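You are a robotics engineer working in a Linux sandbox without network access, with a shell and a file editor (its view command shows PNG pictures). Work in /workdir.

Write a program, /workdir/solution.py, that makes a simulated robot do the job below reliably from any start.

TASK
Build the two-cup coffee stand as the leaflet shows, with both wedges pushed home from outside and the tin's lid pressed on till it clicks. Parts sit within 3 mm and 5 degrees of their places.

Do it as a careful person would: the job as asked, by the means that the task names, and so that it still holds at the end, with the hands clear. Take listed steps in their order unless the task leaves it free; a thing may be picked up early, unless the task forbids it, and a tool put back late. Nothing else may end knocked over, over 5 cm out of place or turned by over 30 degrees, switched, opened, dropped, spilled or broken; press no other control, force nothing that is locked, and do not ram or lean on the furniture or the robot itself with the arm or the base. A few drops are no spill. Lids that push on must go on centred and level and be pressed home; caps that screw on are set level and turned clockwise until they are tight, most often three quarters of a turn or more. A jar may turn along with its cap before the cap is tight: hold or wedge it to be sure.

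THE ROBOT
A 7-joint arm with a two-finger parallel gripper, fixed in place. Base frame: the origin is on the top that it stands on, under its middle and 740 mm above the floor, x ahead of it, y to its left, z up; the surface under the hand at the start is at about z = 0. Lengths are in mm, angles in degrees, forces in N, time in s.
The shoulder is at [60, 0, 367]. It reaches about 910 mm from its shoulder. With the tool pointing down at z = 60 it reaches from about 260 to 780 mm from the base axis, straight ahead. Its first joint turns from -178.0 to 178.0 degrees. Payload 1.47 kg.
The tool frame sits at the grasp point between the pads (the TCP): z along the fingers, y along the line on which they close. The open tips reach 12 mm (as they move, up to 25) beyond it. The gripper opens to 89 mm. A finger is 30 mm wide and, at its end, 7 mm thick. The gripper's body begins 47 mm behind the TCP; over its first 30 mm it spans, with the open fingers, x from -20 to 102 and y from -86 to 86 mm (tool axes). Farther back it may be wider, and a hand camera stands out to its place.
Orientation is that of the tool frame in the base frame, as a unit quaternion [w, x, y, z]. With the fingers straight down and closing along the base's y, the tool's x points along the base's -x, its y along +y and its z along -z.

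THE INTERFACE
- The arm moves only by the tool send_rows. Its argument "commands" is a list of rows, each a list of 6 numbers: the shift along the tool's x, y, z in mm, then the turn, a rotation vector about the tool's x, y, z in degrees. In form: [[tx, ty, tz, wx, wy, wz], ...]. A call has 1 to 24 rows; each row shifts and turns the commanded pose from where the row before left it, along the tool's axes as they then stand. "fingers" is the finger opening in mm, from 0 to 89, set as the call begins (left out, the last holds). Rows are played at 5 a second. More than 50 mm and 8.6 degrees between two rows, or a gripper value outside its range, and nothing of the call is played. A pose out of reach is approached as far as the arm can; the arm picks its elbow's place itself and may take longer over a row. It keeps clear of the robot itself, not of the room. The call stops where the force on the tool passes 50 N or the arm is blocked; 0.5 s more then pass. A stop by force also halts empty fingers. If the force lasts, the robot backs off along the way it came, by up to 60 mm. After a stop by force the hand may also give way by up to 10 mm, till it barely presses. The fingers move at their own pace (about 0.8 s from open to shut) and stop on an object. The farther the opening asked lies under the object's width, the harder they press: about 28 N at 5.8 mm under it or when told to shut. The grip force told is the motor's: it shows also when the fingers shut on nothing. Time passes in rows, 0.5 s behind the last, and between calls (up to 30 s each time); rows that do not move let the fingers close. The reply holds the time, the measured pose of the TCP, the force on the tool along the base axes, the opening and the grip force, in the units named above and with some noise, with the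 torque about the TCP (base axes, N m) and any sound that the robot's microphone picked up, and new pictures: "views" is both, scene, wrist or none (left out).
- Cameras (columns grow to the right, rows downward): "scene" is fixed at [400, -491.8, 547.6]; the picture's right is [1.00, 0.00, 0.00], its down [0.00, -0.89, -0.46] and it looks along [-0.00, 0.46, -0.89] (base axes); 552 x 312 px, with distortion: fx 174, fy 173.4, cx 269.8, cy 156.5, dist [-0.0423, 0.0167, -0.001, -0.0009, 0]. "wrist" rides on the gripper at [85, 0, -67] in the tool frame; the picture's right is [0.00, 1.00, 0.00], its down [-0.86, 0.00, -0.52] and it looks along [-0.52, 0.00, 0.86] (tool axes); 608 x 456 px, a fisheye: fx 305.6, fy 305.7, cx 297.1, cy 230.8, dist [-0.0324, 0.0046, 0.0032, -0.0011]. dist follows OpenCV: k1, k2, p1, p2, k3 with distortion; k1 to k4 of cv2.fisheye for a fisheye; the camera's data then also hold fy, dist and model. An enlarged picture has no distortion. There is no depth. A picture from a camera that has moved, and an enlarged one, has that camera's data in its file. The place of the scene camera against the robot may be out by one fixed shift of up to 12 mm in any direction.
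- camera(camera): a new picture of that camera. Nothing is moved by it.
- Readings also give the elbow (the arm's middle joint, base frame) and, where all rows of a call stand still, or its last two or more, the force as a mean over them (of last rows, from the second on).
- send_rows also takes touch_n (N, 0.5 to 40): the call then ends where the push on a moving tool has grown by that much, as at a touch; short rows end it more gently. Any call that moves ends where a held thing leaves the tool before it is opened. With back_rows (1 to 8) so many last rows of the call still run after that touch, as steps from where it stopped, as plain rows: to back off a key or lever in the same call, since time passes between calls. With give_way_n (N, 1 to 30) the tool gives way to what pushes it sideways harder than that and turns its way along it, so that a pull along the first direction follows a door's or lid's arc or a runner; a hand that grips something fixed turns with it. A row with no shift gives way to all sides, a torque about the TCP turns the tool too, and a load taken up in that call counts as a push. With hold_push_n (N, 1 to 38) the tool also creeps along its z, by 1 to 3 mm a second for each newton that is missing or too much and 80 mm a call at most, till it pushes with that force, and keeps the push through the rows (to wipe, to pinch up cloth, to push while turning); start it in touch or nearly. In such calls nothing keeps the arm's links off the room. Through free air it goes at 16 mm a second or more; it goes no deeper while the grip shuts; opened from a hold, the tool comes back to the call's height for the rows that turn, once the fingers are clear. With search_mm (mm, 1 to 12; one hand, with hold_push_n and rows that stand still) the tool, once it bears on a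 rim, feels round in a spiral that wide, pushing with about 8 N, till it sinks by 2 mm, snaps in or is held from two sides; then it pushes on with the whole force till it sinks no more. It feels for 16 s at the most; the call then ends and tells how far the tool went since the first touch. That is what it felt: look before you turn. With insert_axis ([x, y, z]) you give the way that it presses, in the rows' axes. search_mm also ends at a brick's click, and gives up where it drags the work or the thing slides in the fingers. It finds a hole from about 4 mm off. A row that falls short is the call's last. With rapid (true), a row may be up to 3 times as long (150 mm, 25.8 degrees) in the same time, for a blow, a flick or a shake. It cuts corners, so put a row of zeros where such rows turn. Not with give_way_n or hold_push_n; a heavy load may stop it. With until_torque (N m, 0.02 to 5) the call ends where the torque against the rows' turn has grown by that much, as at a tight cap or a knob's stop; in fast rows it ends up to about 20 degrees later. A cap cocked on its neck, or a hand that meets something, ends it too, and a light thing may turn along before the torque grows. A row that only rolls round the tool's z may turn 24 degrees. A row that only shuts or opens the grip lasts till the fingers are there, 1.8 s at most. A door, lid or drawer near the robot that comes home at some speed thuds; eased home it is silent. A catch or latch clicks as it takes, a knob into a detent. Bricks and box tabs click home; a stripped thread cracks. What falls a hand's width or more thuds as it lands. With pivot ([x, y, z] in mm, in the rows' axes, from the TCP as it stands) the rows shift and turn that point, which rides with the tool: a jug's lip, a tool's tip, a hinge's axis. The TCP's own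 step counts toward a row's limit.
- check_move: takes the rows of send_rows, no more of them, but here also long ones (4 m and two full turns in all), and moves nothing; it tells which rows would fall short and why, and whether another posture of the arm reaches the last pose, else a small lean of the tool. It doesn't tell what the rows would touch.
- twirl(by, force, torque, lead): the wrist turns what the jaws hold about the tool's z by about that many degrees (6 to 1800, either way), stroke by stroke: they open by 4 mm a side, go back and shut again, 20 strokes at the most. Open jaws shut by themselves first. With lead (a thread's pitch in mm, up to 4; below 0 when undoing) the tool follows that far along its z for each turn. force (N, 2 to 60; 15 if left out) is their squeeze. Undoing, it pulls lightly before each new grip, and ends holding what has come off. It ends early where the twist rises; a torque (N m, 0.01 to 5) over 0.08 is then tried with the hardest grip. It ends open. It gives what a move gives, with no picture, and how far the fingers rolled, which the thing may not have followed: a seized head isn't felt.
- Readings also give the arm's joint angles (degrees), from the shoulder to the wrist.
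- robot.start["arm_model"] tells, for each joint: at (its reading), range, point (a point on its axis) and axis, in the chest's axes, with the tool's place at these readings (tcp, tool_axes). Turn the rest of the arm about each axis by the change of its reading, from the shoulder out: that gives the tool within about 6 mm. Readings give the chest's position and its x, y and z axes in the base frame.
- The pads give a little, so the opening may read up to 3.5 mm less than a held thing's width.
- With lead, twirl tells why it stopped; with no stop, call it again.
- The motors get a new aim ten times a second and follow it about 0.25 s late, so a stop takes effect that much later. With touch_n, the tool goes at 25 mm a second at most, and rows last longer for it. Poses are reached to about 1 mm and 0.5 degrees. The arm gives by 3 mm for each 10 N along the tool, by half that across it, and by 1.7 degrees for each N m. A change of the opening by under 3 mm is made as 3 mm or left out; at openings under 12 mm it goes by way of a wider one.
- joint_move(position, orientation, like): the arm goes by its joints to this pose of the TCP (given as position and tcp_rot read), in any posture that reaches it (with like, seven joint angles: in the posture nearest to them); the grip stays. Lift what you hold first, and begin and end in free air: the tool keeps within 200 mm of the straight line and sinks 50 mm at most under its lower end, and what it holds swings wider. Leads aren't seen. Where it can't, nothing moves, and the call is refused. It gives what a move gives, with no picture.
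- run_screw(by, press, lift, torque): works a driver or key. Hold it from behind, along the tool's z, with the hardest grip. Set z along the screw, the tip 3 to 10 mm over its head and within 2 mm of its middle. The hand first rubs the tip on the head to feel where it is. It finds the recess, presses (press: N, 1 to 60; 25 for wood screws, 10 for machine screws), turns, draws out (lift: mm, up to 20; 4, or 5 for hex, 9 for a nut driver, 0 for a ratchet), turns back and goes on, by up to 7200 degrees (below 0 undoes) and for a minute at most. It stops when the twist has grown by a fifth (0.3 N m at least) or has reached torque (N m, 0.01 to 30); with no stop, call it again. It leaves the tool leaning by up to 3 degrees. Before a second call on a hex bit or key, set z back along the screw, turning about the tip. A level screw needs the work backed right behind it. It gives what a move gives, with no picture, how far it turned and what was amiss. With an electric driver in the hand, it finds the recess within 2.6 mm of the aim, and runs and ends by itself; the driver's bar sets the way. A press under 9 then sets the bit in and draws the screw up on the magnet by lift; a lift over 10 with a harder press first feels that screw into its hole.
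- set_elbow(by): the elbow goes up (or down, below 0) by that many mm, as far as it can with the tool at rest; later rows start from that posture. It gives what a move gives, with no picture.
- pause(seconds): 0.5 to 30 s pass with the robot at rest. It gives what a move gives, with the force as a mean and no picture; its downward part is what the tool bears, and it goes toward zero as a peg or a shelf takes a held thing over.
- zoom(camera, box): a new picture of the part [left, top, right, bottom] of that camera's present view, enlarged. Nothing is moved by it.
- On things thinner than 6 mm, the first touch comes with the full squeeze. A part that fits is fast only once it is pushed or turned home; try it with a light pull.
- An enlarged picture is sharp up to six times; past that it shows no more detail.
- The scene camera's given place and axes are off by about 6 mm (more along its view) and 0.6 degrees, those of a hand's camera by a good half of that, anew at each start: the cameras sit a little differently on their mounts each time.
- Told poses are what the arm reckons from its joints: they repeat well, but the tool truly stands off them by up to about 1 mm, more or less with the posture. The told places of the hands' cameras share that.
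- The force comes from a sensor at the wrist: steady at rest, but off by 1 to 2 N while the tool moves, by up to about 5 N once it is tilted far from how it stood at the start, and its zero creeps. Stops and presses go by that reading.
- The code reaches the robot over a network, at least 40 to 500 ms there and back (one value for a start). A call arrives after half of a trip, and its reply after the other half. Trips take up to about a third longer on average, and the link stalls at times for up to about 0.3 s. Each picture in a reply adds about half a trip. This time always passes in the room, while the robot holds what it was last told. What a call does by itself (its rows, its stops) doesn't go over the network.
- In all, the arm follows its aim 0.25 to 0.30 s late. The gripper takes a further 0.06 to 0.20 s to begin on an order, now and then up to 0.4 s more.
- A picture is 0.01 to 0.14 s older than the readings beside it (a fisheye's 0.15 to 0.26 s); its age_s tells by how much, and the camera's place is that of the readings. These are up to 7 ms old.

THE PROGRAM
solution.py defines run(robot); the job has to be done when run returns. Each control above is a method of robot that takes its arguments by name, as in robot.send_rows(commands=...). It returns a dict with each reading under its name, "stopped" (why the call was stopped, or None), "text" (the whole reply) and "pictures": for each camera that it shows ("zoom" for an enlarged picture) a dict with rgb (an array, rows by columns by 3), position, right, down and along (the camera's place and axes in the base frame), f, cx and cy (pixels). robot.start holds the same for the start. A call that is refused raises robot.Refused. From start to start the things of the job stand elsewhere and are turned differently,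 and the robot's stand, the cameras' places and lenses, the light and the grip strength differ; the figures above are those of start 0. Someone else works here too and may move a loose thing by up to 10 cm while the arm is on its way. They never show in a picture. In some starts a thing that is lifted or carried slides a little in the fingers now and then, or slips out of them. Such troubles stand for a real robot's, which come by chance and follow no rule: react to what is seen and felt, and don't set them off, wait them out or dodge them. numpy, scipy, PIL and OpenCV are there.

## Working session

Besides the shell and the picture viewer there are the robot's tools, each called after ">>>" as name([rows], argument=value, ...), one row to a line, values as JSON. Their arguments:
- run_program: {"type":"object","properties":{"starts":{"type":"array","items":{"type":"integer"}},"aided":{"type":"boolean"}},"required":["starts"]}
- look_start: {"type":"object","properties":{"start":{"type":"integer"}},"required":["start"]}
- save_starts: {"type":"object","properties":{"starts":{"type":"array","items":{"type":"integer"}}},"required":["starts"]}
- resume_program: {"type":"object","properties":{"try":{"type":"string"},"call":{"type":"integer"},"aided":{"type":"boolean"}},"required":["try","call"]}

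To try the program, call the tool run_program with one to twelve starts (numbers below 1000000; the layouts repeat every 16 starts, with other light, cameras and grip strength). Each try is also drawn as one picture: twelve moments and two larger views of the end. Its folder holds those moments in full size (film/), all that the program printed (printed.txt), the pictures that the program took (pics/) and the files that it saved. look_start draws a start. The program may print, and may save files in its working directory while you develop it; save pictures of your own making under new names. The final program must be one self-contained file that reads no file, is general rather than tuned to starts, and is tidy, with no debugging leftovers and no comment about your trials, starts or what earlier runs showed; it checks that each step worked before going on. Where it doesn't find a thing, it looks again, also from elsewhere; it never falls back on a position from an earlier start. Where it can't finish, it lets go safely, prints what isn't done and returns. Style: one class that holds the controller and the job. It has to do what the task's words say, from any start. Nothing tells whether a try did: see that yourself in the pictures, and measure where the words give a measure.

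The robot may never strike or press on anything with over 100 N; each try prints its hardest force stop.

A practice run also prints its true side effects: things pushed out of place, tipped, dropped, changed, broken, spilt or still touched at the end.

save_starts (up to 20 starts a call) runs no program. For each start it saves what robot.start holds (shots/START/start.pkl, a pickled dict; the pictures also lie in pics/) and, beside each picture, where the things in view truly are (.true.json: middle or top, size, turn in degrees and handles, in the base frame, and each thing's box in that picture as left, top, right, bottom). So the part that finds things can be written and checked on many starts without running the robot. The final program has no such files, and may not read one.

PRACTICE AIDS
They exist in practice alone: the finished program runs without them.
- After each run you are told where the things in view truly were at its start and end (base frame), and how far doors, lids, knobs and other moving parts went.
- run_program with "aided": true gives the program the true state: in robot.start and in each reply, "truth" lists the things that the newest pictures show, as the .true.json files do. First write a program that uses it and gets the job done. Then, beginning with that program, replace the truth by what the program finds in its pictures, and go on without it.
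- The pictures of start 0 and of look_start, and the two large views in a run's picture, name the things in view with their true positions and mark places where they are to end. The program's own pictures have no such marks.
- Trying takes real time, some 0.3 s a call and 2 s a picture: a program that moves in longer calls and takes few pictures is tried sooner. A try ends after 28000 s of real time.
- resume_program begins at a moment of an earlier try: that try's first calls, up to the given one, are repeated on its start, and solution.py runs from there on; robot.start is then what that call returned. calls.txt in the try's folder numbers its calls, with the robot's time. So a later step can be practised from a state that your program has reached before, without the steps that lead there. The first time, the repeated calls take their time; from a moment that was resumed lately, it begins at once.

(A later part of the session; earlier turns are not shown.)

>>> resume_program(try="084_start100", call=365, aided=true)

```text
start 100: the program ran to its end; ended at 666 s after 4 calls; force stops 0; side effects: none; picture: runs/085_start100/film.png
truly, at the start (base frame, mm): drip dish middle [292.0, -509.0, 8.0], turned -89.0 degrees; enamel cup middle [161.0, -476.0, 29.0], turned -110.0 degrees; stand upright middle [440.0, 195.0, 116.0], turned -90.0 degrees; locking wedge middle [131.0, -173.0, 12.0], turned -73.0 degrees; brass collar middle [214.0, -725.0, 11.0], turned -113.0 degrees; flannel coffee sock middle [433.0, -542.0, 72.0], turned -90.0 degrees; drip dish middle [307.0, -600.0, 8.0], turned -97.0 degrees; enamel cup middle [180.0, -594.0, 29.0], turned -81.0 degrees; stand upright middle [440.0, 130.0, 116.0], turned -90.0 degrees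; locking wedge middle [183.0, -182.0, 12.0], turned 108.0 degrees; brass collar middle [312.0, -721.0, 11.0], turned -102.0 degrees; flannel coffee sock middle [433.0, -628.0, 72.0], turned -90.0 degrees; name rail middle [375.0, 95.0, 36.0], turned -90.0 degrees; stand top board middle [241.0, 97.0, 7.0], turned -86.0 degrees; painted crest middle [445.0, 55.0, 42.0], turned -90.0 degrees; wooden coffee scoop middle [448.0, -17.0, 62.0], turned -90.0 degrees
truly, at the end (base frame, mm): drip dish middle [297.0, -171.0, 32.0], turned -90.0 degrees; enamel cup middle [287.0, -170.0, 57.0], turned -90.0 degrees; stand upright middle [440.0, 195.0, 116.0], turned -90.0 degrees; locking wedge middle [320.0, -480.0, 12.0], turned -103.0 degrees; brass collar middle [214.0, -725.0, 11.0], turned -113.0 degrees; flannel coffee sock middle [433.0, -542.0, 72.0], turned -90.0 degrees; drip dish middle [298.0, -261.0, 32.0], turned -91.0 degrees; enamel cup middle [286.0, -260.0, 57.0], turned -90.0 degrees; stand upright middle [440.0, 130.0, 116.0], turned -90.0 degrees; locking wedge middle [260.0, -501.0, 12.0], turned 107.0 degrees; brass collar middle [312.0, -721.0, 11.0], turned -102.0 degrees; flannel coffee sock middle [433.0, -628.0, 72.0], turned -90.0 degrees; name rail middle [375.0, 95.0, 36.0], turned -90.0 degrees; stand top board middle [241.0, 97.0, 7.0], turned -86.0 degrees; painted crest middle [445.0, 55.0, 42.0], turned -90.0 degrees; wooden coffee scoop middle [357.0, -376.0, 66.0], turned -90.0 degrees
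start 603.3 [358.1, -376.9, 192.4] [-0.1, 0.8, 0.1] 31.6 [([357.0, -376.0, 66.0], 0, -90.0)]
wait 624.7 [358.1, -376.9, 192.3] [-0.2, 0.5, 0.6] 31.6 [([357.0, -376.0, 66.0], 0, -90.0)]
wait 645.5 [358.1, -376.8, 192.3] [-0.2, 0.5, 0.1] 31.6 [([357.0, -376.0, 66.0], 0, -90.0)]
wait 666.2 [358.1, -376.8, 192.3] [0.2, 0.9, 0.3] 31.6 [([357.0, -376.0, 66.0], 0, -90.0)]
```

>>> resume_program(try="084_start100", call=421, aided=true)

```text
start 100: the program ran to its end; ended at 750 s after 4 calls; force stops 0; side effects: none; picture: runs/086_start100/film.png
truly, at the start (base frame, mm): drip dish middle [292.0, -509.0, 8.0], turned -89.0 degrees; enamel cup middle [161.0, -476.0, 29.0], turned -110.0 degrees; stand upright middle [440.0, 195.0, 116.0], turned -90.0 degrees; locking wedge middle [131.0, -173.0, 12.0], turned -73.0 degrees; brass collar middle [214.0, -725.0, 11.0], turned -113.0 degrees; flannel coffee sock middle [433.0, -542.0, 72.0], turned -90.0 degrees; drip dish middle [307.0, -600.0, 8.0], turned -97.0 degrees; enamel cup middle [180.0, -594.0, 29.0], turned -81.0 degrees; stand upright middle [440.0, 130.0, 116.0], turned -90.0 degrees; locking wedge middle [183.0, -182.0, 12.0], turned 108.0 degrees; brass collar middle [312.0, -721.0, 11.0], turned -102.0 degrees; flannel coffee sock middle [433.0, -628.0, 72.0], turned -90.0 degrees; name rail middle [375.0, 95.0, 36.0], turned -90.0 degrees; stand top board middle [241.0, 97.0, 7.0], turned -86.0 degrees; painted crest middle [445.0, 55.0, 42.0], turned -90.0 degrees; wooden coffee scoop middle [448.0, -17.0, 62.0], turned -90.0 degrees
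truly, at the end (base frame, mm): drip dish middle [297.0, -171.0, 32.0], turned -90.0 degrees; enamel cup middle [287.0, -170.0, 57.0], turned -90.0 degrees; stand upright middle [440.0, 195.0, 116.0], turned -90.0 degrees; locking wedge middle [320.0, -480.0, 12.0], turned -103.0 degrees; brass collar middle [214.0, -725.0, 11.0], turned -113.0 degrees; flannel coffee sock middle [433.0, -542.0, 72.0], turned -90.0 degrees; drip dish middle [298.0, -261.0, 32.0], turned -91.0 degrees; enamel cup middle [286.0, -260.0, 57.0], turned -90.0 degrees; stand upright middle [440.0, 130.0, 116.0], turned -90.0 degrees; locking wedge middle [260.0, -501.0, 12.0], turned 107.0 degrees; brass collar middle [312.0, -721.0, 11.0], turned -102.0 degrees; flannel coffee sock middle [433.0, -628.0, 72.0], turned -90.0 degrees; name rail middle [375.0, 95.0, 36.0], turned -90.0 degrees; stand top board middle [241.0, 97.0, 7.0], turned -86.0 degrees; painted crest middle [445.0, 55.0, 42.0], turned -90.0 degrees; wooden coffee scoop middle [362.0, -376.0, 66.0], turned -90.0 degrees
start 686.7 [358.4, -378.9, 192.9] [-0.2, 0.4, 0.1] 31.9 [([362.0, -376.0, 66.0], 5, -90.0)]
wait 708.0 [358.4, -379.0, 192.9] [0.0, 0.5, 0.3] 31.9 [([362.0, -376.0, 66.0], 5, -90.0)]
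wait 728.8 [358.4, -379.0, 192.9] [0.1, 0.6, 0.0] 31.9 [([362.0, -376.0, 66.0], 5, -90.0)]
wait 749.6 [358.4, -379.0, 192.9] [0.1, 0.5, 0.2] 31.9 [([362.0, -376.0, 66.0], 5, -90.0)]
```

```bash
cd /workdir && diff -r src tmp/src_084 && echo same; grep -n "def " src/d_job.py src/c_class.py | head -120
```

```text
same
src/d_job.py:4:    def hover(self, T):
src/d_job.py:8:    def grip_room(self, grip, T, others, opening=None):
src/d_job.py:24:    def wrist_fits(self, T, others):
src/d_job.py:34:    def strain(self, T):
src/d_job.py:39:    def spin_for(self, part, grip):
src/d_job.py:54:    def choose_grip(self, part, others, refused=()):
src/d_job.py:79:    def final_grips(self, part, T):
src/d_job.py:86:    def righting_grips(part, T):
src/d_job.py:92:    def with_stand(self, part):
src/d_job.py:97:    def spots(area, near, inner=230, step=20):
src/d_job.py:104:    def free_spot(self, part, grip, origin):
src/d_job.py:124:    def drag_spot(self, part, grip, origin):
src/d_job.py:146:    def pick(self, part):
src/d_job.py:184:    def make_room(self, part):
src/d_job.py:195:    def look_round(self, part):
src/d_job.py:204:    def grasp(self, part, grip, just_found):
src/d_job.py:220:    def lift(self, part):
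src/d_job.py:226:    def measure_held(self):
src/d_job.py:248:    def over_bare_table(self, goal):
src/d_job.py:261:    def release(self):
src/d_job.py:270:    def fetch(self, part):
src/d_job.py:284:    def drag(self, part, way):
src/d_job.py:297:    def set_down(self, T):
src/d_job.py:307:    def holder(self, kind, place):
src/d_job.py:312:    def seat_of(self, part):
src/d_job.py:327:    def follow_base(self, was):
src/d_job.py:333:    def bring(self, over, low):
src/d_job.py:351:    def put(self, part):
src/d_job.py:373:    def feel_in(self, part, seat):
src/d_job.py:391:    def press(self, part, seat):
src/d_job.py:402:    def put_wedge(self, part):
src/d_job.py:423:    def squeeze_home(self, part, seat):
src/d_job.py:428:        def astride(opening, lean, slack=0):
src/d_job.py:434:        def squeeze(lean, home):
src/d_job.py:461:    def seated(self, part):
src/d_job.py:481:    def persist(self, part, attempt):
src/d_job.py:497:    def recover(self, part, trouble):
src/d_job.py:517:    def advance(self, part):
src/d_job.py:536:    def set_aside(self, part):
src/d_job.py:543:    def clear_away(self, part):
src/d_job.py:548:    def verify(self, part):
src/d_job.py:565:    def install(self, kind, place):
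src/d_job.py:575:    def clear_wedges(self):
src/d_job.py:579:    def review(self, *kinds):
src/d_job.py:586:    def withdraw(self):
src/d_job.py:597:    def build(self):
src/c_class.py:6:    def __init__(self, robot):
src/c_class.py:28:    def thing(kind, T):
src/c_class.py:34:    def forward(self, joints):
src/c_class.py:46:    def posture(self, T):
src/c_class.py:68:    def within_reach(self, T):
src/c_class.py:85:    def room(self, shape, T, others, enough=25):
src/c_class.py:91:    def others(self, part):
src/c_class.py:96:    def note(self, reply):
src/c_class.py:103:    def send(self, rows, **options):
src/c_class.py:107:    def carry_along(self):
src/c_class.py:116:    def move(self, goal, touch=None, pace=40):
src/c_class.py:130:    def go(self, goal, touch=None, pace=40):
src/c_class.py:140:    def feasible(self, rows):
src/c_class.py:143:    def fingers(self, opening):
src/c_class.py:146:    def hang(self, T):
src/c_class.py:153:    def travel(self, goal):
src/c_class.py:171:    def swing(self, goal, tries=2):
src/c_class.py:200:    def snap(self, centre=None, radius=None):
src/c_class.py:216:    def close_up(self, part, margin=8):
src/c_class.py:219:    def viewpoint(self, point, yaw, lean, distance):
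src/c_class.py:225:    def lookout(self, point, side=0):
src/c_class.py:237:    def views_of(self, point, radius):
src/c_class.py:239:        def screened(goal):
src/c_class.py:251:    def blockers(self, part, view):
src/c_class.py:255:    def fit(self, part, T, views, frame, spread, doubts=(1.5, 1, 0.7, 0.5, 0.35, 0.3), finger_views=()):
src/c_class.py:296:    def search(self, part, views, seeds, frame, reach, step=1, colour=None):
src/c_class.py:312:    def measure(self, part, view, reach=0, turns=(0,), spread=(3, 3, 0, 0, 0, 3), frame=None, least=0.42):
src/c_class.py:325:    def calibrate(self):
src/c_class.py:357:    def scan(self, points, side=0):
src/c_class.py:369:    def confirm(self, part):
src/c_class.py:385:    def discover(self, kind, views):
src/c_class.py:398:    def survey(self):
src/c_class.py:411:    def map_table(self):
src/c_class.py:418:    def judge(self, part, start, views, tilt):
src/c_class.py:433:    def any_attitude(self, part, views, point, reach):
src/c_class.py:435:        def varied(T):
src/c_class.py:457:    def make_out(self, part, point, seeds, reach, anyhow=False):
src/c_class.py:469:    def find_again(self, part, near, stood=True):
```

```bash
cd /workdir && grep -n -i "scoop" src/*.py | cut -c1-170
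```

```text
src/a_geometry.py:279:    "scoop": solid([lathe((3.5, 0), (5, 2.5), (5, 81), sides=24),
src/a_geometry.py:317:                        ("scoop", pose(70, -112, -7)), ("crest", pose(70, -40, 12.5)),
src/a_geometry.py:329:    ("scoop", pose(40, -126, -18)), ("lid", pose(-24, -126, 48)),
src/a_geometry.py:347:SPINS = {**dict.fromkeys((*ROUND, "scoop"), range(0, 360, 30)), **dict.fromkeys(("rail", "crest"), (0, 180)),
src/a_geometry.py:349:FRONTED = ("scoop", "sock")
src/a_geometry.py:357:    "scoop": (18, 14, 0, 6, 68),
src/a_geometry.py:423:    "scoop": (pinches((3.1, 0, 97), 16, (19,), (90, -90))
src/b2_colour.py:22:COLOURS = {"dish": "white", "cup": "blue", "tin": "red", "scoop": "yellow", "lid": "yellow", "upright": "orange",
src/d_job.py:464:        if part.kind == "scoop":
src/d_job.py:608:            self.review("scoop", "lid", "crest", "sock")
src/dev.py:8:         "sock": "flannel coffee sock", "rail": "name rail", "board": "stand top board", "crest": "painted crest", "scoop": "wooden coffee scoop"}
src/dev_aided.py:21:            T[2, 3] = {"scoop": 5, "upright": 22.5, "rail": 12, "crest": 24.5, "sock": 110}.get(kind, 0)
src/dev_run.py:38:            elif kind == "review": self.review("scoop", "lid", "crest", "sock")
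src/dev_run.py:44:                    if kind not in ("scoop", "crest", "sock", "lid", "rail", "cup", "wedge", "collar"): self.withdraw(); raise
src/dev_x1.py:10:    part = [t for t in d.things if t.kind == "scoop"][0]
src/dev_x1.py:15:    WATCH = "scoop"
src/dev_x2.py:8:    for part in [t for t in d.things if t.kind in ("sock", "scoop", "crest")][::-1]:
```

```bash
cd /workdir && sed -n 204,620p src/d_job.py
```

```text
    def grasp(self, part, grip, just_found):
        """Shuts the fingers on the part if it is still between them."""
        planned = part.T
        seen = self.measure(part, self.close_up(part), spread=(1, 1, 0, 0, 0, 1), least=0.33)
        if not (seen or just_found) or apart(part.shape, part.T, planned) > 2.5:
            return False
        firm = grip.drags in (None, "pinched")
        self.fingers(0 if firm else grip.width + 1.5)
        if not grip.width - 5.5 < self.width < grip.width + 2.5:
            return False
        in_hand = inv(self.tool) @ part.T
        in_hand[1, 3] -= (in_hand @ grip.T)[1, 3]
        in_hand = in_hand @ grip.aligned
        self.held, part.seat = Record(part=part, T=in_hand, width=firm * self.width, grip=grip, origin=part.T), None
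        return True

    def lift(self, part):
        """Draws the held part out of where it stands, and backs away along the fingers."""
        in_slot = lowest(part.shape, part.T) > 2
        self.go(raised(self.aim, FITS[part.kind].depth + 10) if in_slot else self.aim @ pose(z=-25), touch=20, pace=8)
        self.go(self.within_reach(self.aim @ pose(z=-60)), pace=25)

    def measure_held(self):
        """Measures how the part sits in the fingers, where it may have slid or swung; gives how well it showed."""
        part, grip = self.held.part, self.held.grip
        view = self.close_up(part, 20)
        expected, pads = view.tool @ self.held.T, view.tool @ pose(z=tip_reach(grip.width) - 8, roll=90)
        part.T, best = self.fit(part, expected, [view], pads, (0.5, 0.5, 0.3, 0.2, 0.3, 0.3))
        first = best
        if best < 0.85:
            seeds = [turned(expected, pads, turn) for turn in (1.5, -1.5, *range(-21, 22, 3)) if turn]
            seeds += [expected @ pose(yaw=turn) for turn in range(-16, 17, 4) if turn and part.kind == "cup"]
            slid, swung = self.search(part, [view], [expected], pads, 25), self.search(part, [view], seeds, pads, 16)
            for start in slid + swung[:12]:
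                T, score = self.fit(part, start, [view], pads, (1, 1, 0.3, 0.2, 0.3, 0.7))
                change = T @ inv(expected)
                slide = apply(change, pads[:3, 3]) - pads[:3, 3]
                score -= 0.04 + 0.008 * (norm([*slide[:2], max(0, slide[2])]) + norm(untwist(change)[3:]))
                if score > max(best, 0.35):
                    part.T, best = T, score
        self.last_fit = Record(T=part.T, share=best, first=first, view=view, expected=expected, pads=pads)
        self.held.T = inv(view.tool) @ part.T
        return best

    def over_bare_table(self, goal):
        """The tool's pose, moved sideways till the camera has nothing but the table behind the held part."""
        part, others = self.held.part, self.others(self.held.part)
        eye, middle = apply(goal, self.mount[:3, 3]), apply(goal @ self.held.T, part.shape.middle)
        behind = eye + (middle - eye) * eye[2] / max(eye[2] - middle[2], 1)
        for wanted in (60, 40, 25):
            for spot in self.spots(self.table, behind):
                T = shifted(goal, np.r_[spot, 0] - behind * [1, 1, 0])
                if (self.room(SHAPES["dish"], pose(*spot), others, wanted) >= wanted and self.posture(T) is not None
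                        and self.room(hand_shape(40), T, others) > 20 < self.room(part.shape, T @ self.held.T, others)):
                    return T
        return goal

    def release(self):
        """Lets go, at first so little that the part comes to rest between the pads, and takes the hand back."""
        grip, self.held = self.held.grip, None
        self.send([[0.0] * 6] * 6, fingers=min(89, self.width + 3.1))
        self.fingers(grip.width + 7)
        self.go(self.aim @ pose(z=-25), pace=12)
        self.fingers(grip.opening)
        self.go(self.within_reach(self.aim @ pose(z=-55)))

    def fetch(self, part):
        """Brings the held part to a free spot, and sets it down more upright if it had fallen over."""
        origin, grip = self.held.origin, self.held.grip
        if grip.drags:
            self.drag(part, (self.drag_spot(part, grip, origin) - origin)[:3, 3])
        else:
            spot = self.free_spot(part, grip, origin)
            self.travel(self.hover(spot @ inv(self.held.T)))
            self.measure_held()
            self.go(spot @ inv(self.held.T) @ pose(z=-25), touch=4)
            self.set_down(spot)
        if tilt_of(origin) > 10:
            self.find_again(part, apply(part.T, part.shape.middle), stood=False)

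    def drag(self, part, way):
        """Slides the held part over the table."""
        on_top = self.held.grip.drags == "on top"
        if on_top:
            self.move(raised(self.aim, -8), touch=3, pace=2)
        self.move(raised(self.aim, -3 if on_top else 3.5))
        start = self.aim
        for share in np.linspace(0.25, 1, 4):
            self.move(shifted(start, share * way), touch=12, pace=3)
        self.move(raised(self.aim, 12 if on_top else -3), pace=5)
        part.T = shifted(self.held.origin, (self.tool - start)[:3, 3] * [1, 1, 0])
        self.release()

    def set_down(self, T):
        """Lowers the held part till it stands at about this pose, and lets go."""
        part, goal = self.held.part, T @ inv(self.held.T)
        if self.move(raised(goal, 5), touch=4):
            self.move(raised(goal, -3), touch=3, pace=1.5)
        part.T = shifted(T, (part.T - T)[:3, 3] * [1, 1, 0])
        self.release()

    # ------------------------------------------------------------ putting in

    def holder(self, kind, place):
        """The thing on the stand that takes a kind at a place."""
        parts = [thing for thing in self.things if thing.kind == HOLDERS.get(kind) and thing.place is not None]
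        return min(parts, key=lambda part: norm((part.place - place)[:3, 3]), default=self.base)

    def seat_of(self, part):
        """Where a part has to go, measured on what it goes into; a cup, loose in its dish, goes by the base."""
        nominal, was = self.base.T @ part.place, self.base.T
        holder = self.base if part.kind == "cup" else self.holder(part.kind, part.place)
        if part.kind in BLIND:
            return nominal
        view = self.snap(nominal[:3, 3], 85 if holder is self.base else 60)
        if not self.measure(holder, view, reach=5, spread=(1, 1, 0, 0, 0, 0.1), frame=nominal, least=0.4):
            self.measure(holder, view, reach=8, turns=(0, 1, -1, 2, -2), frame=nominal, least=0.5)
        if holder is self.base:
            self.follow_base(was)
            return self.base.T @ part.place
        seat = holder.T @ inv(holder.place) @ part.place
        return shifted(nominal, (seat - nominal)[:3, 3]) if holder.kind in ROUND else seat

    def follow_base(self, was):
        """Moves what is built on the base along with it."""
        for part in self.things:
            if part.seat is not None:
                part.T, part.seat = self.base.T @ inv(was) @ part.T, self.base.T @ inv(was) @ part.seat

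    def bring(self, over, low):
        """Measures the held part in the fingers and carries it by the pose over to the pose low.

        What shows poorly against the stand is measured over the bare table, and then only checked for a clear slide.
        """
        self.travel(over @ inv(self.held.T))
        kind = self.held.part.kind
        if kind == "upright" or self.measure_held() < 0.6:
            self.travel(self.over_bare_table(self.aim))
            if self.measure_held() < 0.25:
                self.held.grip.spin = None
                raise RuntimeError(f"the {kind} has turned in the fingers")
            measured = self.held.T
            self.travel(over @ inv(measured))
            if self.measure_held() < 0.5 or apart(SHAPES[kind], self.held.T, measured) < 4:
                self.held.T = measured
        self.go(low @ inv(self.held.T), touch=4)

    def put(self, part):
        """Carries the held part to its seat, feels it in, centres it if it has play there, and presses it home.

        After a trouble on the way in, it is drawn straight out again.
        """
        fit, spin = FITS[part.kind], pose(yaw=self.held.grip.spin)
        seat = self.base.T @ part.place @ spin
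        self.bring(raised(seat, fit.depth + 45), raised(seat, fit.depth + 14))
        seat, entry, self.sounds = self.seat_of(part) @ spin, self.aim, []
        try:
            self.feel_in(part, seat)
            if part.kind in WITH_PLAY:
                seat = self.seat_of(part) @ spin
                self.move(shifted(self.aim, (seat - part.T)[:3, 3] * [1, 1, 0]), touch=6)
            if fit.push:
                self.press(part, seat)
        except RuntimeError:
            self.move(raised(self.aim, (entry - self.aim)[2, 3]), touch=15, pace=8)
            raise
        part.T, part.seat, part.tries = seat, seat, part.tries + 1
        self.release()

    def feel_in(self, part, seat):
        """Lowers the held part; where it catches on a rim, lifts it a little and tries beside that.

        One with play is left hanging just over its seat.
        """
        fit, end = FITS[part.kind], 1.5 if part.kind in WITH_PLAY else -2
        goal, level, steps = seat @ inv(self.held.T), fit.depth, (9, 6, 4, 2)
        for beside in search_pattern(part.kind, inv(self.held.T)[:3, 1]):
            for height in steps:
                self.go(raised(goal, level + height), touch=6)
                miss = apply(seat, [*beside, fit.lead]) - apply(part.T, [0, 0, fit.lead])
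                goal = shifted(goal, 0.6 * miss * [1, 1, 0])
            self.move(raised(goal, end), touch=4, pace=2 if level < 20 else 3.5)
            level, steps = (part.T - seat)[2, 3], (2.5, 1.5)
            if level < fit.inside + self.held.grip.drop:
                return
        raise RuntimeError(f"the {part.kind} does not go in")

    def press(self, part, seat):
        """Presses the held part home; the arm gives way, so it is sent some way deeper than the seat.

        The rail may have slid down in the fingers unseen, and then seems to stop short.
        """
        fit = FITS[part.kind]
        slack = fit.inside if part.kind == "rail" else 3.5 + self.held.grip.drop
        self.move(raised(self.aim, (seat - part.T)[2, 3] - 0.5 * fit.push - 3), touch=fit.push, pace=1 + fit.push / 30)
        if (part.T - seat)[2, 3] > slack or part.kind == "lid" and "snap" not in self.sounds:
            raise RuntimeError(f"the {part.kind} does not go home")

    def put_wedge(self, part):
        """Slides the held wedge into its hole from outside, as far as it goes freely.

        The uprights sway under the push, so a short way is checked against where the hole then is.
        """
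        seat, holder = self.base.T @ part.place, self.holder(part.kind, part.place)
        self.bring(seat @ pose(-46, 0, 50), seat @ pose(-46, 0, 12))
        seat, stood, height = self.seat_of(part), holder.T, 1.2
        for beside in (0, 1.5, -1.5, 3, -3):
            if not self.move(seat @ pose(-43, beside, height) @ inv(self.held.T), touch=4, pace=4):
                height = min(5, (inv(seat) @ part.T)[2, 3] + 1)
            self.move(seat @ pose(-14, beside, height) @ inv(self.held.T), touch=3, pace=2.5)
            entered = (inv(seat) @ part.T)[0, 3] > -27 or (inv(self.seat_of(part)) @ part.T)[0, 3] > -32
            holder.T = stood
            if entered:
                part.seat = seat
                self.release()
                return
            self.move(seat @ pose(-43, beside, height) @ inv(self.held.T), touch=8)
        raise RuntimeError("the wedge does not go in")

    def squeeze_home(self, part, seat):
        """Squeezes a wedge home against its tenon, since a plain push would slide the whole stand.

        The hand leans, so that the outer finger pushes low on the head while the inner one clears the wedge's tip.
        """
        def astride(opening, lean, slack=0):
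            sine, cosine = np.sin(np.radians(lean)), np.cos(np.radians(lean))
            height = max(4, 14 - opening * sine)
            outer_tip = pose(18 + slack - (opening - (23.5 - height) * sine) / cosine, 0, height, pitch=-lean)
            return seat @ outer_tip @ pose(opening / 2) @ attitude @ pose(z=-tip_reach(opening))

        def squeeze(lean, home):
            widths, under = [np.inf] * 3, 7
            while self.width > home + 0.8 and widths[-3] - self.width > 0.7:
                widths.append(self.width)
                goal = astride(max(self.width - 3.5, home), lean)
                self.send(rows_along(self.aim, goal, 40) + [[0.0] * 6], fingers=self.width - under)
                self.aim, under = goal, min(12, under + 2 * (widths[-1] - self.width < 1.5))

        attitude = min(pointing_down(90), pointing_down(-90), key=lambda T: self.strain(raised(seat @ T, 30)))
        self.fingers(80)
        self.travel(raised(astride(80, 11, 4), 55))
        self.go(astride(80, 11, 4), touch=4)
        self.go(astride(80, 11, 1))
        for _ in range(3):
            squeeze(11, 36.5)
            self.fingers(self.width + 6)
            self.go(astride(self.width, 0, 2))
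            squeeze(0, 34)
            self.fingers(0)
            home = self.width < 34.8
            self.fingers(self.width + 12)
            if home:
                break
            self.go(astride(self.width, 11, 2))
        part.T, part.seat, part.tries = seat, seat, part.tries + 1
        self.go(raised(self.aim, 65))

    def seated(self, part):
        """Looks whether a part sits in its seat; more loosely for those that their slots leave no choice."""
        view, turns = self.close_up(part, 12), (0,) if part.kind in ROUND else (0, 4, -4)
        if part.kind == "scoop":
            leans = [part.seat @ pose(pitch=pitch, roll=roll) for pitch in (0, 2, -2, 4, -4) for roll in (0, 3.5, -3.5)]
            part.T = max((self.fit(part, T, [view], part.seat, (0.5, 0.5, 0.5, 2, 2, 2)) for T in leans),
                         key=lambda fit: fit[1] - 0.015 * tilt_of(fit[0]))[0]
        elif part.kind == "cup":
            part.seat = self.seat_of(part)
        if not self.measure(part, view, 8, turns, (2, 2, 1, 2, 2, 2)):
            raise RuntimeError(f"the {part.kind} is not seen in its place")
        turn = untwist(inv(part.seat) @ part.T)[3:] if part.kind not in ROUND else tilt_of(part.T)
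        facing = part.kind not in FRONTED or abs(yaw_of(inv(self.base.T @ part.place) @ part.seat)) < 10
        slack = 2 if part.kind in ("upright", "rail", "board", "lid") or part.tries > 2 else 1
        self.report(part)
        near = apart(part.shape, part.T, part.seat) < (2.2 if part.kind == "cup" else 2.5) * slack
        return facing and near and norm(turn) < 3.5 * slack

    # ------------------------------------------------------------ the job

    def persist(self, part, attempt):
        """Repeats an attempt on a part till it gives True, and gets over the troubles on the way."""
        troubles, recovered = [], True
        for _ in range(16):
            try:
                if not recovered:
                    self.recover(part, troubles[-1])
                recovered = True
                if attempt(part):
                    return
            except RuntimeError as trouble:
                troubles, recovered = troubles + [trouble], False
                if len(troubles) > 5:
                    raise
        raise RuntimeError(f"the {part.kind} does not stay in its place")

    def recover(self, part, trouble):
        """Backs away after a trouble, and looks for the part if it is no longer in the hand.

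        The base is seen from afar here, so a small shift counts only where no closer look will follow.
        """
        print(f"Trying again, since {trouble}.")
        self.aim = lost_at = self.tool
        if self.held and self.held.grip.drags:
            self.release()
        clear = self.within_reach(raised(self.aim, 50))
        if clear is not None:
            self.move(clear, touch=15)
        was, least = self.base.T, 1.5 if self.held and part.kind in BLIND else 4.5
        if self.confirm(self.base) and norm((self.base.T - was)[:3, 3]) + abs(yaw_of(inv(was) @ self.base.T)) > least:
            self.follow_base(was)
        else:
            self.base.T = was
        if not self.held:
            self.find_again(part, apply(lost_at, [0, 0, 30]))

    def advance(self, part):
        """Takes a part a step nearer to its place; True once it is seen to sit there."""
        if not self.held:
            if part.seat is not None and self.seated(part):
                return True
            seat = self.base.T @ part.place if part.seat is None else part.seat
            off = apply(inv(seat), part.T[:3, 3])
            if part.kind == "wedge" and -34 < off[0] < 5 and norm(off[1:]) < 6:
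                self.squeeze_home(part, seat)
                return False
            self.pick(part)
        if self.held.grip.spin is None:
            self.fetch(part)
        elif part.kind == "wedge":
            self.put_wedge(part)
        else:
            self.put(part)
        return False

    def set_aside(self, part):
        """Takes a part to a free spot; True once it stands there."""
        if not self.held:
            self.pick(part)
        self.fetch(part)
        return tilt_of(part.T) < 10

    def clear_away(self, part):
        """Sets a part aside if the growing stand would leave the hand no room to take it; True once it has room."""
        crowd, grips = self.with_stand(part), [] if self.held else self.final_grips(part, part.T)
        return any(self.grip_room(grip, part.T @ grip.T, crowd) > 8 for grip in grips) or self.set_aside(part)

    def verify(self, part):
        """Tells whether a part is still in its place, with any handle to the front, and puts it back if not.

        A collar takes two views to tell which way up it is, and may have come out along with its sock.
        """
        was = part.T
        if part.kind == "collar" or not self.confirm(part):
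            self.find_again(part, apply(was, part.shape.middle))
        if part.kind == "sock" and apart(part.shape, part.T, was) > 80:
            self.verify(self.holder(part.kind, part.place))
        askew = part.kind in WITH_PLAY and abs(yaw_of(inv(part.seat) @ part.T)) > 3.5
        if askew or apart(part.shape, part.T, was) > 4:
            self.persist(part, self.advance)
            return False
        part.T = was
        return True

    def install(self, kind, place):
        """Takes the nearest part of a kind to a place, once that which is to hold it is seen to be there."""
        holder = self.holder(kind, place)
        if holder.kind in ROUND:
            self.verify(holder)
        parts = [thing for thing in self.things if thing.kind == kind and thing.place is None]
        part = min(parts, key=lambda thing: norm((thing.T - self.base.T @ place)[:2, 3]))
        part.place = place
        self.persist(part, self.advance)

    def clear_wedges(self):
        for wedge in [thing for thing in self.things if thing.kind == "wedge"]:
            self.persist(wedge, self.clear_away)

    def review(self, *kinds):
        """Looks once more at parts that only stand in the stand, and again after one had to be put back."""
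        parts = [thing for thing in self.things if thing.kind in kinds and thing.seat is not None]
        for _ in range(3):
            if all([self.verify(part) for part in parts]):
                return

    def withdraw(self):
        """Puts a part that is still held back where it was taken, and lifts the hand well clear."""
        self.aim = self.tool
        try:
            if self.held:
                origin = self.held.origin
                self.travel(raised(origin, FITS[self.held.part.kind].depth + 20) @ inv(self.held.T))
                self.set_down(origin)
        finally:
            self.go(self.within_reach(raised(self.aim, max(0, 380 + self.hang(self.aim) - self.aim[2, 3]))), touch=15)

    def build(self):
        to_do = list(STEPS)
        try:
            self.survey()
            while to_do:
                if len(to_do) == len(STEPS) - 2:
                    self.clear_wedges()
                if to_do[0][0] in ("tin", "board"):
                    self.review("cup")
                self.install(*to_do[0])
                to_do.pop(0)
            self.review("scoop", "lid", "crest", "sock")
        except Exception as trouble:
            print(f"Not done, since {trouble}. Still to put in: {', '.join(kind for kind, _ in to_do) or 'that part'}.")
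        try:
            self.withdraw()
        except (RuntimeError, self.robot.Refused) as trouble:
            print(f"The hand stays where it is, since {trouble}.")
```

```bash
cd /workdir && sed -n 200,325p src/c_class.py; sed -n 369,384p src/c_class.py; sed -n 276,286p src/a_geometry.py; sed -n 322,372p src/a_geometry.py
```

```text
    def snap(self, centre=None, radius=None):
        """A picture of the wrist camera: the whole, or enlarged to show so much round a point."""
        if centre is None:
            picture = self.robot.camera(camera="wrist")["pictures"]["wrist"]
        else:
            camera = self.tool @ self.mount @ twist(self.camera_error)
            height, width = self.fisheye["rgb"].shape[:2]
            half = np.clip(self.fisheye["f"] * np.arctan(radius / norm(centre - camera[:3, 3])), 30, 200)
            u, v = np.clip(project(self.fisheye, camera, centre), half, [width - 1 - half, height - 1 - half])
            corners = [int(u - half), int(v - half), int(u + half), int(v + half)]
            picture = self.robot.zoom(camera="wrist", box=corners)["pictures"]["zoom"]
        told = camera_pose(picture)
        return Record(lens=picture, rgb=picture["rgb"], log=np.log(picture["rgb"].astype(np.float32) + 25), told=told,
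                      camera=told @ twist(self.camera_error), width=self.width, colours=None,
                      tool=told @ inv(self.mount) if self.calibrated else self.tool)

    def close_up(self, part, margin=8):
        return self.snap(apply(part.T, part.shape.middle), part.shape.radius + margin)

    def viewpoint(self, point, yaw, lean, distance):
        """The tool's pose that shows a point from so far, a little over the picture's middle."""
        T = pointing_down(yaw, lean)
        sight = (T @ self.mount)[:3, :3] @ [0, -0.17, 0.985]
        return shifted(T, point - distance * sight - apply(T, self.mount[:3, 3]))

    def lookout(self, point, side=0):
        """The tool's pose that has the camera high over a point, with side more to one side; None if out of reach."""
        offset = point - SHOULDER
        bearing, reach = np.degrees(np.arctan2(offset[1], offset[0])), norm(offset[:2])
        lean = np.interp(reach, [150, 450, 800], [10, -15, -40]) if not side else np.interp(reach, [500, 800], [0, -20])
        goal = self.viewpoint(point, bearing + 180 + side, lean, 330)
        for height in (260, 300, 340):
            T = self.within_reach(raised(goal, max(0, height + self.hang(goal) - goal[2, 3])))
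            if T is not None and self.room(hand_shape(89), T, [], 15) >= 15:
                return T
        return None

    def views_of(self, point, radius):
        """Enlarged pictures of what lies round a point, from two sides that show it."""
        def screened(goal):
            eye = apply(goal, self.mount[:3, 3])
            near = point + 20 * unit(eye - point)
            return any(hidden(apply(inv(thing.T), [near]), apply(inv(thing.T), eye), planes, 0)[0]
                       for thing in self.surroundings + self.things for planes in thing.shape.planes)

        views, goals = [], [self.lookout(point, side) for side in (40, -40, 100, -100, 0, 150, -150)]
        for goal in sorted((goal for goal in goals if goal is not None), key=screened)[:2]:
            self.travel(goal)
            views.append(self.snap(point, radius))
        return views

    def blockers(self, part, view):
        hand = hand_shape(round(view.width + (2 if self.held else 0)), False)
        return [(hand, view.tool, 1.5)] + [(other.shape, other.T, 0.7) for other in self.others(part)]

    def fit(self, part, T, views, frame, spread, doubts=(1.5, 1, 0.7, 0.5, 0.35, 0.3), finger_views=()):
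        """Moves a pose till the part's edges lie on those of the views; gives it and how well they then match.

        The pose changes in the axes of frame, in each of its six ways by about spread at most.
        With views of the open fingers, the camera's place on the hand is fitted too.
        """
        start, change, error, calibrate = T, np.zeros(6), self.camera_error.copy(), bool(finger_views)
        stiffness = 1 / np.maximum(np.r_[spread, np.array([8, 8, 8, 1, 1, 1]) * calibrate], 1e-4) ** 2
        for turn, doubt in enumerate(doubts):
            if turn % 3 == 0:
                outlines = [(view, 1, *outline(part.shape, T, view, self.blockers(part, view))) for view in views]
                outlines += [(view, 0, *outline(FINGERTIPS, view.tool, view, [])) for view in finger_views]
            slopes, offsets, strengths, weights = [], [], [], []
            for view, moves, points, across, along in outlines:
                if len(points) < 25:
                    continue
                at = T if moves else view.tool
                points, across, along = apply(at, points), across @ at[:3, :3].T, along @ at[:3, :3].T
                offset, strength = edge_offsets(view, points, across, along, doubt)
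                slopes.append(np.hstack([moves * levers(points, across, frame), -levers(points, across, view.camera)]))
                offsets.append(offset)
                strengths.append(strength)
                weights.append(np.full(len(points), (400 if moves else 1200) / len(points)))
            if not slopes:
                return start, 0.0
            slopes, offsets, strengths, weights = map(np.concatenate, (slopes, offsets, strengths, weights))
            weights *= strengths / (strengths + 0.1) * np.exp(-0.5 * (offsets / doubt) ** 2)
            step = np.zeros(12)
            for _ in range(4):
                trust = weights / (1 + ((offsets - slopes @ step) / (0.5 * doubt)) ** 2)
                step = np.linalg.solve(slopes.T @ (slopes * trust[:, None]) + np.diag(stiffness),
                                       slopes.T @ (trust * offsets) - stiffness * np.r_[change, error * calibrate])
            change += step[:6]
            T = frame @ twist(change) @ inv(frame) @ start
            if calibrate:
                self.camera_error = error = error + step[6:]
                for view in [*views, *finger_views]:
                    view.camera = view.told @ twist(error)
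        matched = np.clip(strengths / 0.045 - 1, 0, 1) * (np.abs(offsets - slopes @ step) < 0.4)
        return T, evenly(slopes[:, [0, 1, 5]]) @ matched

    def search(self, part, views, seeds, frame, reach, step=1, colour=None):
        """The poses of a part that lies like one of the seeds, but shifted in frame's xy plane; the likeliest first."""
        steps, middle, found = np.arange(-reach, reach + 0.1, step), apply(seeds[0], part.shape.middle), []
        shifts = grid(steps, steps, 0)[:, :2]
        sights = [(view, self.blockers(part, view) if step < 2 else [],
                   *edge_maps(view, norm(middle - view.camera[:3, 3]) / view.lens["f"] / step, colour))
                  for view in views]
        for T in seeds:
            scores = np.mean([edge_scores(part.shape, T, *sight, frame, shifts) for sight in sights], axis=0)
            scores -= 0.03 * norm(shifts, axis=1) / reach
            for rank in range(2):
                best = scores.argmax()
                found.append((scores[best] - 0.03 * rank, shifted(T, frame[:3, :2] @ shifts[best])))
                scores[norm(shifts - shifts[best], axis=1) < 2.5 * step] = -1
        return [T for _, T in sorted(found, key=lambda pair: -pair[0])]

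    def measure(self, part, view, reach=0, turns=(0,), spread=(3, 3, 0, 0, 0, 3), frame=None, least=0.42):
        """Updates a part's pose from a view, searching so far round it. False if its edges are not there."""
        frame = pose(*apply(part.T, part.shape.middle)) if frame is None else frame
        seeds = [turned(part.T, frame, turn) for turn in turns]
        starts = self.search(part, [view], seeds, frame, reach)[:3 + len(seeds)] if reach else []
        fits = [self.fit(part, T, [view], frame, spread) for T in [part.T] + starts]
        T, score = max(fits, key=lambda fit: fit[1] + 0.02 * (fit is fits[0]))
        self.last_fit = Record(T=T, share=score)
        if score < least:
            return False
        part.T = T
        return True

    def calibrate(self):
    def confirm(self, part):
        """Looks from above whether a part is about where it is thought to be, and measures it."""
        if not self.calibrated:
            return self.calibrate()
        goal = self.lookout(apply(part.T, part.shape.middle))
        if goal is None:
            return False
        self.travel(goal)
        turns = np.array(TURNS.get(part.kind, (0, 1.5, -1.5)))
        turns = np.r_[turns, turns + 180] if part.kind == "wedge" else turns
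        view = self.close_up(part, 22)
        if not self.measure(part, view, 12, turns, least=0.25 if part.kind in RACKS else 0.42):
            return False
        part.T = settled(part.kind, part.T, [view])
        return True

    "dish": solid([lathe((34, 0), (35, 15))], [ring(31.9, 15)]),
    "cup": cup_shape(),
    "tin": solid([lathe((27, 0), (27, 62))], [ring(23.9, 62)]),
    "scoop": solid([lathe((3.5, 0), (5, 2.5), (5, 81), sides=24),
                    lathe((17, -5), (15, 5), (8, 11), (0.5, 12), sides=32)[:, [2, 1, 0]] + [0, 0, 98]]),
    "lid": solid([lathe((28, 6), (28, 10.2)), lathe((8, 10.2), (10.1, 26.2), (3, 28), sides=24),
                  lathe((23, 0), (23.5, 6))]),
    "upright": upright_shape(),
    "rail": solid([box(-4, 4, -126, 126, 20, 48), box(-4, 4, -90.5, 90.5, 0, 20), box(-4, 4, 109.5, 126, 0, 20),
                   box(-4, 4, -126, -109.5, 0, 20)]),
    "board": board_shape(),
               for rack, held in RACKS.items()})

# Each part's kind and its place, seen from the middle of the base's top, in the leaflet's order.
STEPS = [
    ("dish", pose(-18, 80, -3.3)), ("dish", pose(-18, -10, -3.3)),
    ("cup", pose(-18, 80, -0.2)), ("cup", pose(-18, -10, -0.2)),
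    ("tin", pose(-24, -126, -8)),
    ("scoop", pose(40, -126, -18)), ("lid", pose(-24, -126, 48)),
    ("upright", pose(22, -65, 0)), ("upright", pose(22, 135, 0)),
    ("rail", pose(38, 35, 113.5)),
    ("board", pose(-2.5, 35, 161.5)),
    ("wedge", pose(12.9, 144, 175.5, -90)), ("wedge", pose(12.9, -74, 175.5, 90)),
    ("crest", pose(36, 35, 175.5)),
    ("collar", pose(-18, 80, 163.5)), ("collar", pose(-18, -10, 163.5)),
    ("sock", pose(-18, 80, 184.5)), ("sock", pose(-18, -10, 184.5)),
]

# What each kind goes into, if not the base.
HOLDERS = {"cup": "dish", "lid": "tin", "wedge": "upright", "crest": "board", "collar": "board", "sock": "collar"}
WITH_PLAY = ("cup", "sock")

# The kinds whose seats cannot be seen while they are held.
BLIND = ("rail", "board")

# The turns with which a kind fits its seat. One that fell may go in askew first, to be taken anew from there.
SPINS = {**dict.fromkeys((*ROUND, "scoop"), range(0, 360, 30)), **dict.fromkeys(("rail", "crest"), (0, 180)),
         "sock": (0, 20, -20, 40, -40)}
FRONTED = ("scoop", "sock")

# How a kind goes in: from what height over its seat, below what height nothing can catch it any more, the height of
# its leading end in its own axes, the push, if any, that sends it home, and how far the hand may lean then.
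FITS = {kind: Record(**dict(zip(("depth", "inside", "lead", "push", "lean"), values))) for kind, values in {
    "dish": (3.5, 1.8, 0, 4, 8),
    "cup": (12, 5, 0, 4, 33),
    "tin": (8, 5, 0, 8, 33),
    "scoop": (18, 14, 0, 6, 68),
    "lid": (6, 4.5, 0, 38, 8),
    "upright": (16, 11, -16, 10, 68),
    "rail": (48, 15, 10, 10, 100),
    "board": (42, 30, 0, 10, 8),
    "wedge": (2, 0, 0, 3, 8),
    "crest": (12, 8, -12, 10, 68),
    "collar": (12, 2.5, 0, 0, 8),
    "sock": (92, 12, 0, 0, 68),
}.items()}


def search_pattern(kind, closing):
    """Where beside its seat a part that catches is tried, in turn, when the fingers close along this direction.

    Across that direction the camera tells least, and the part can swing. The rail's ends are not in sight at all.
```

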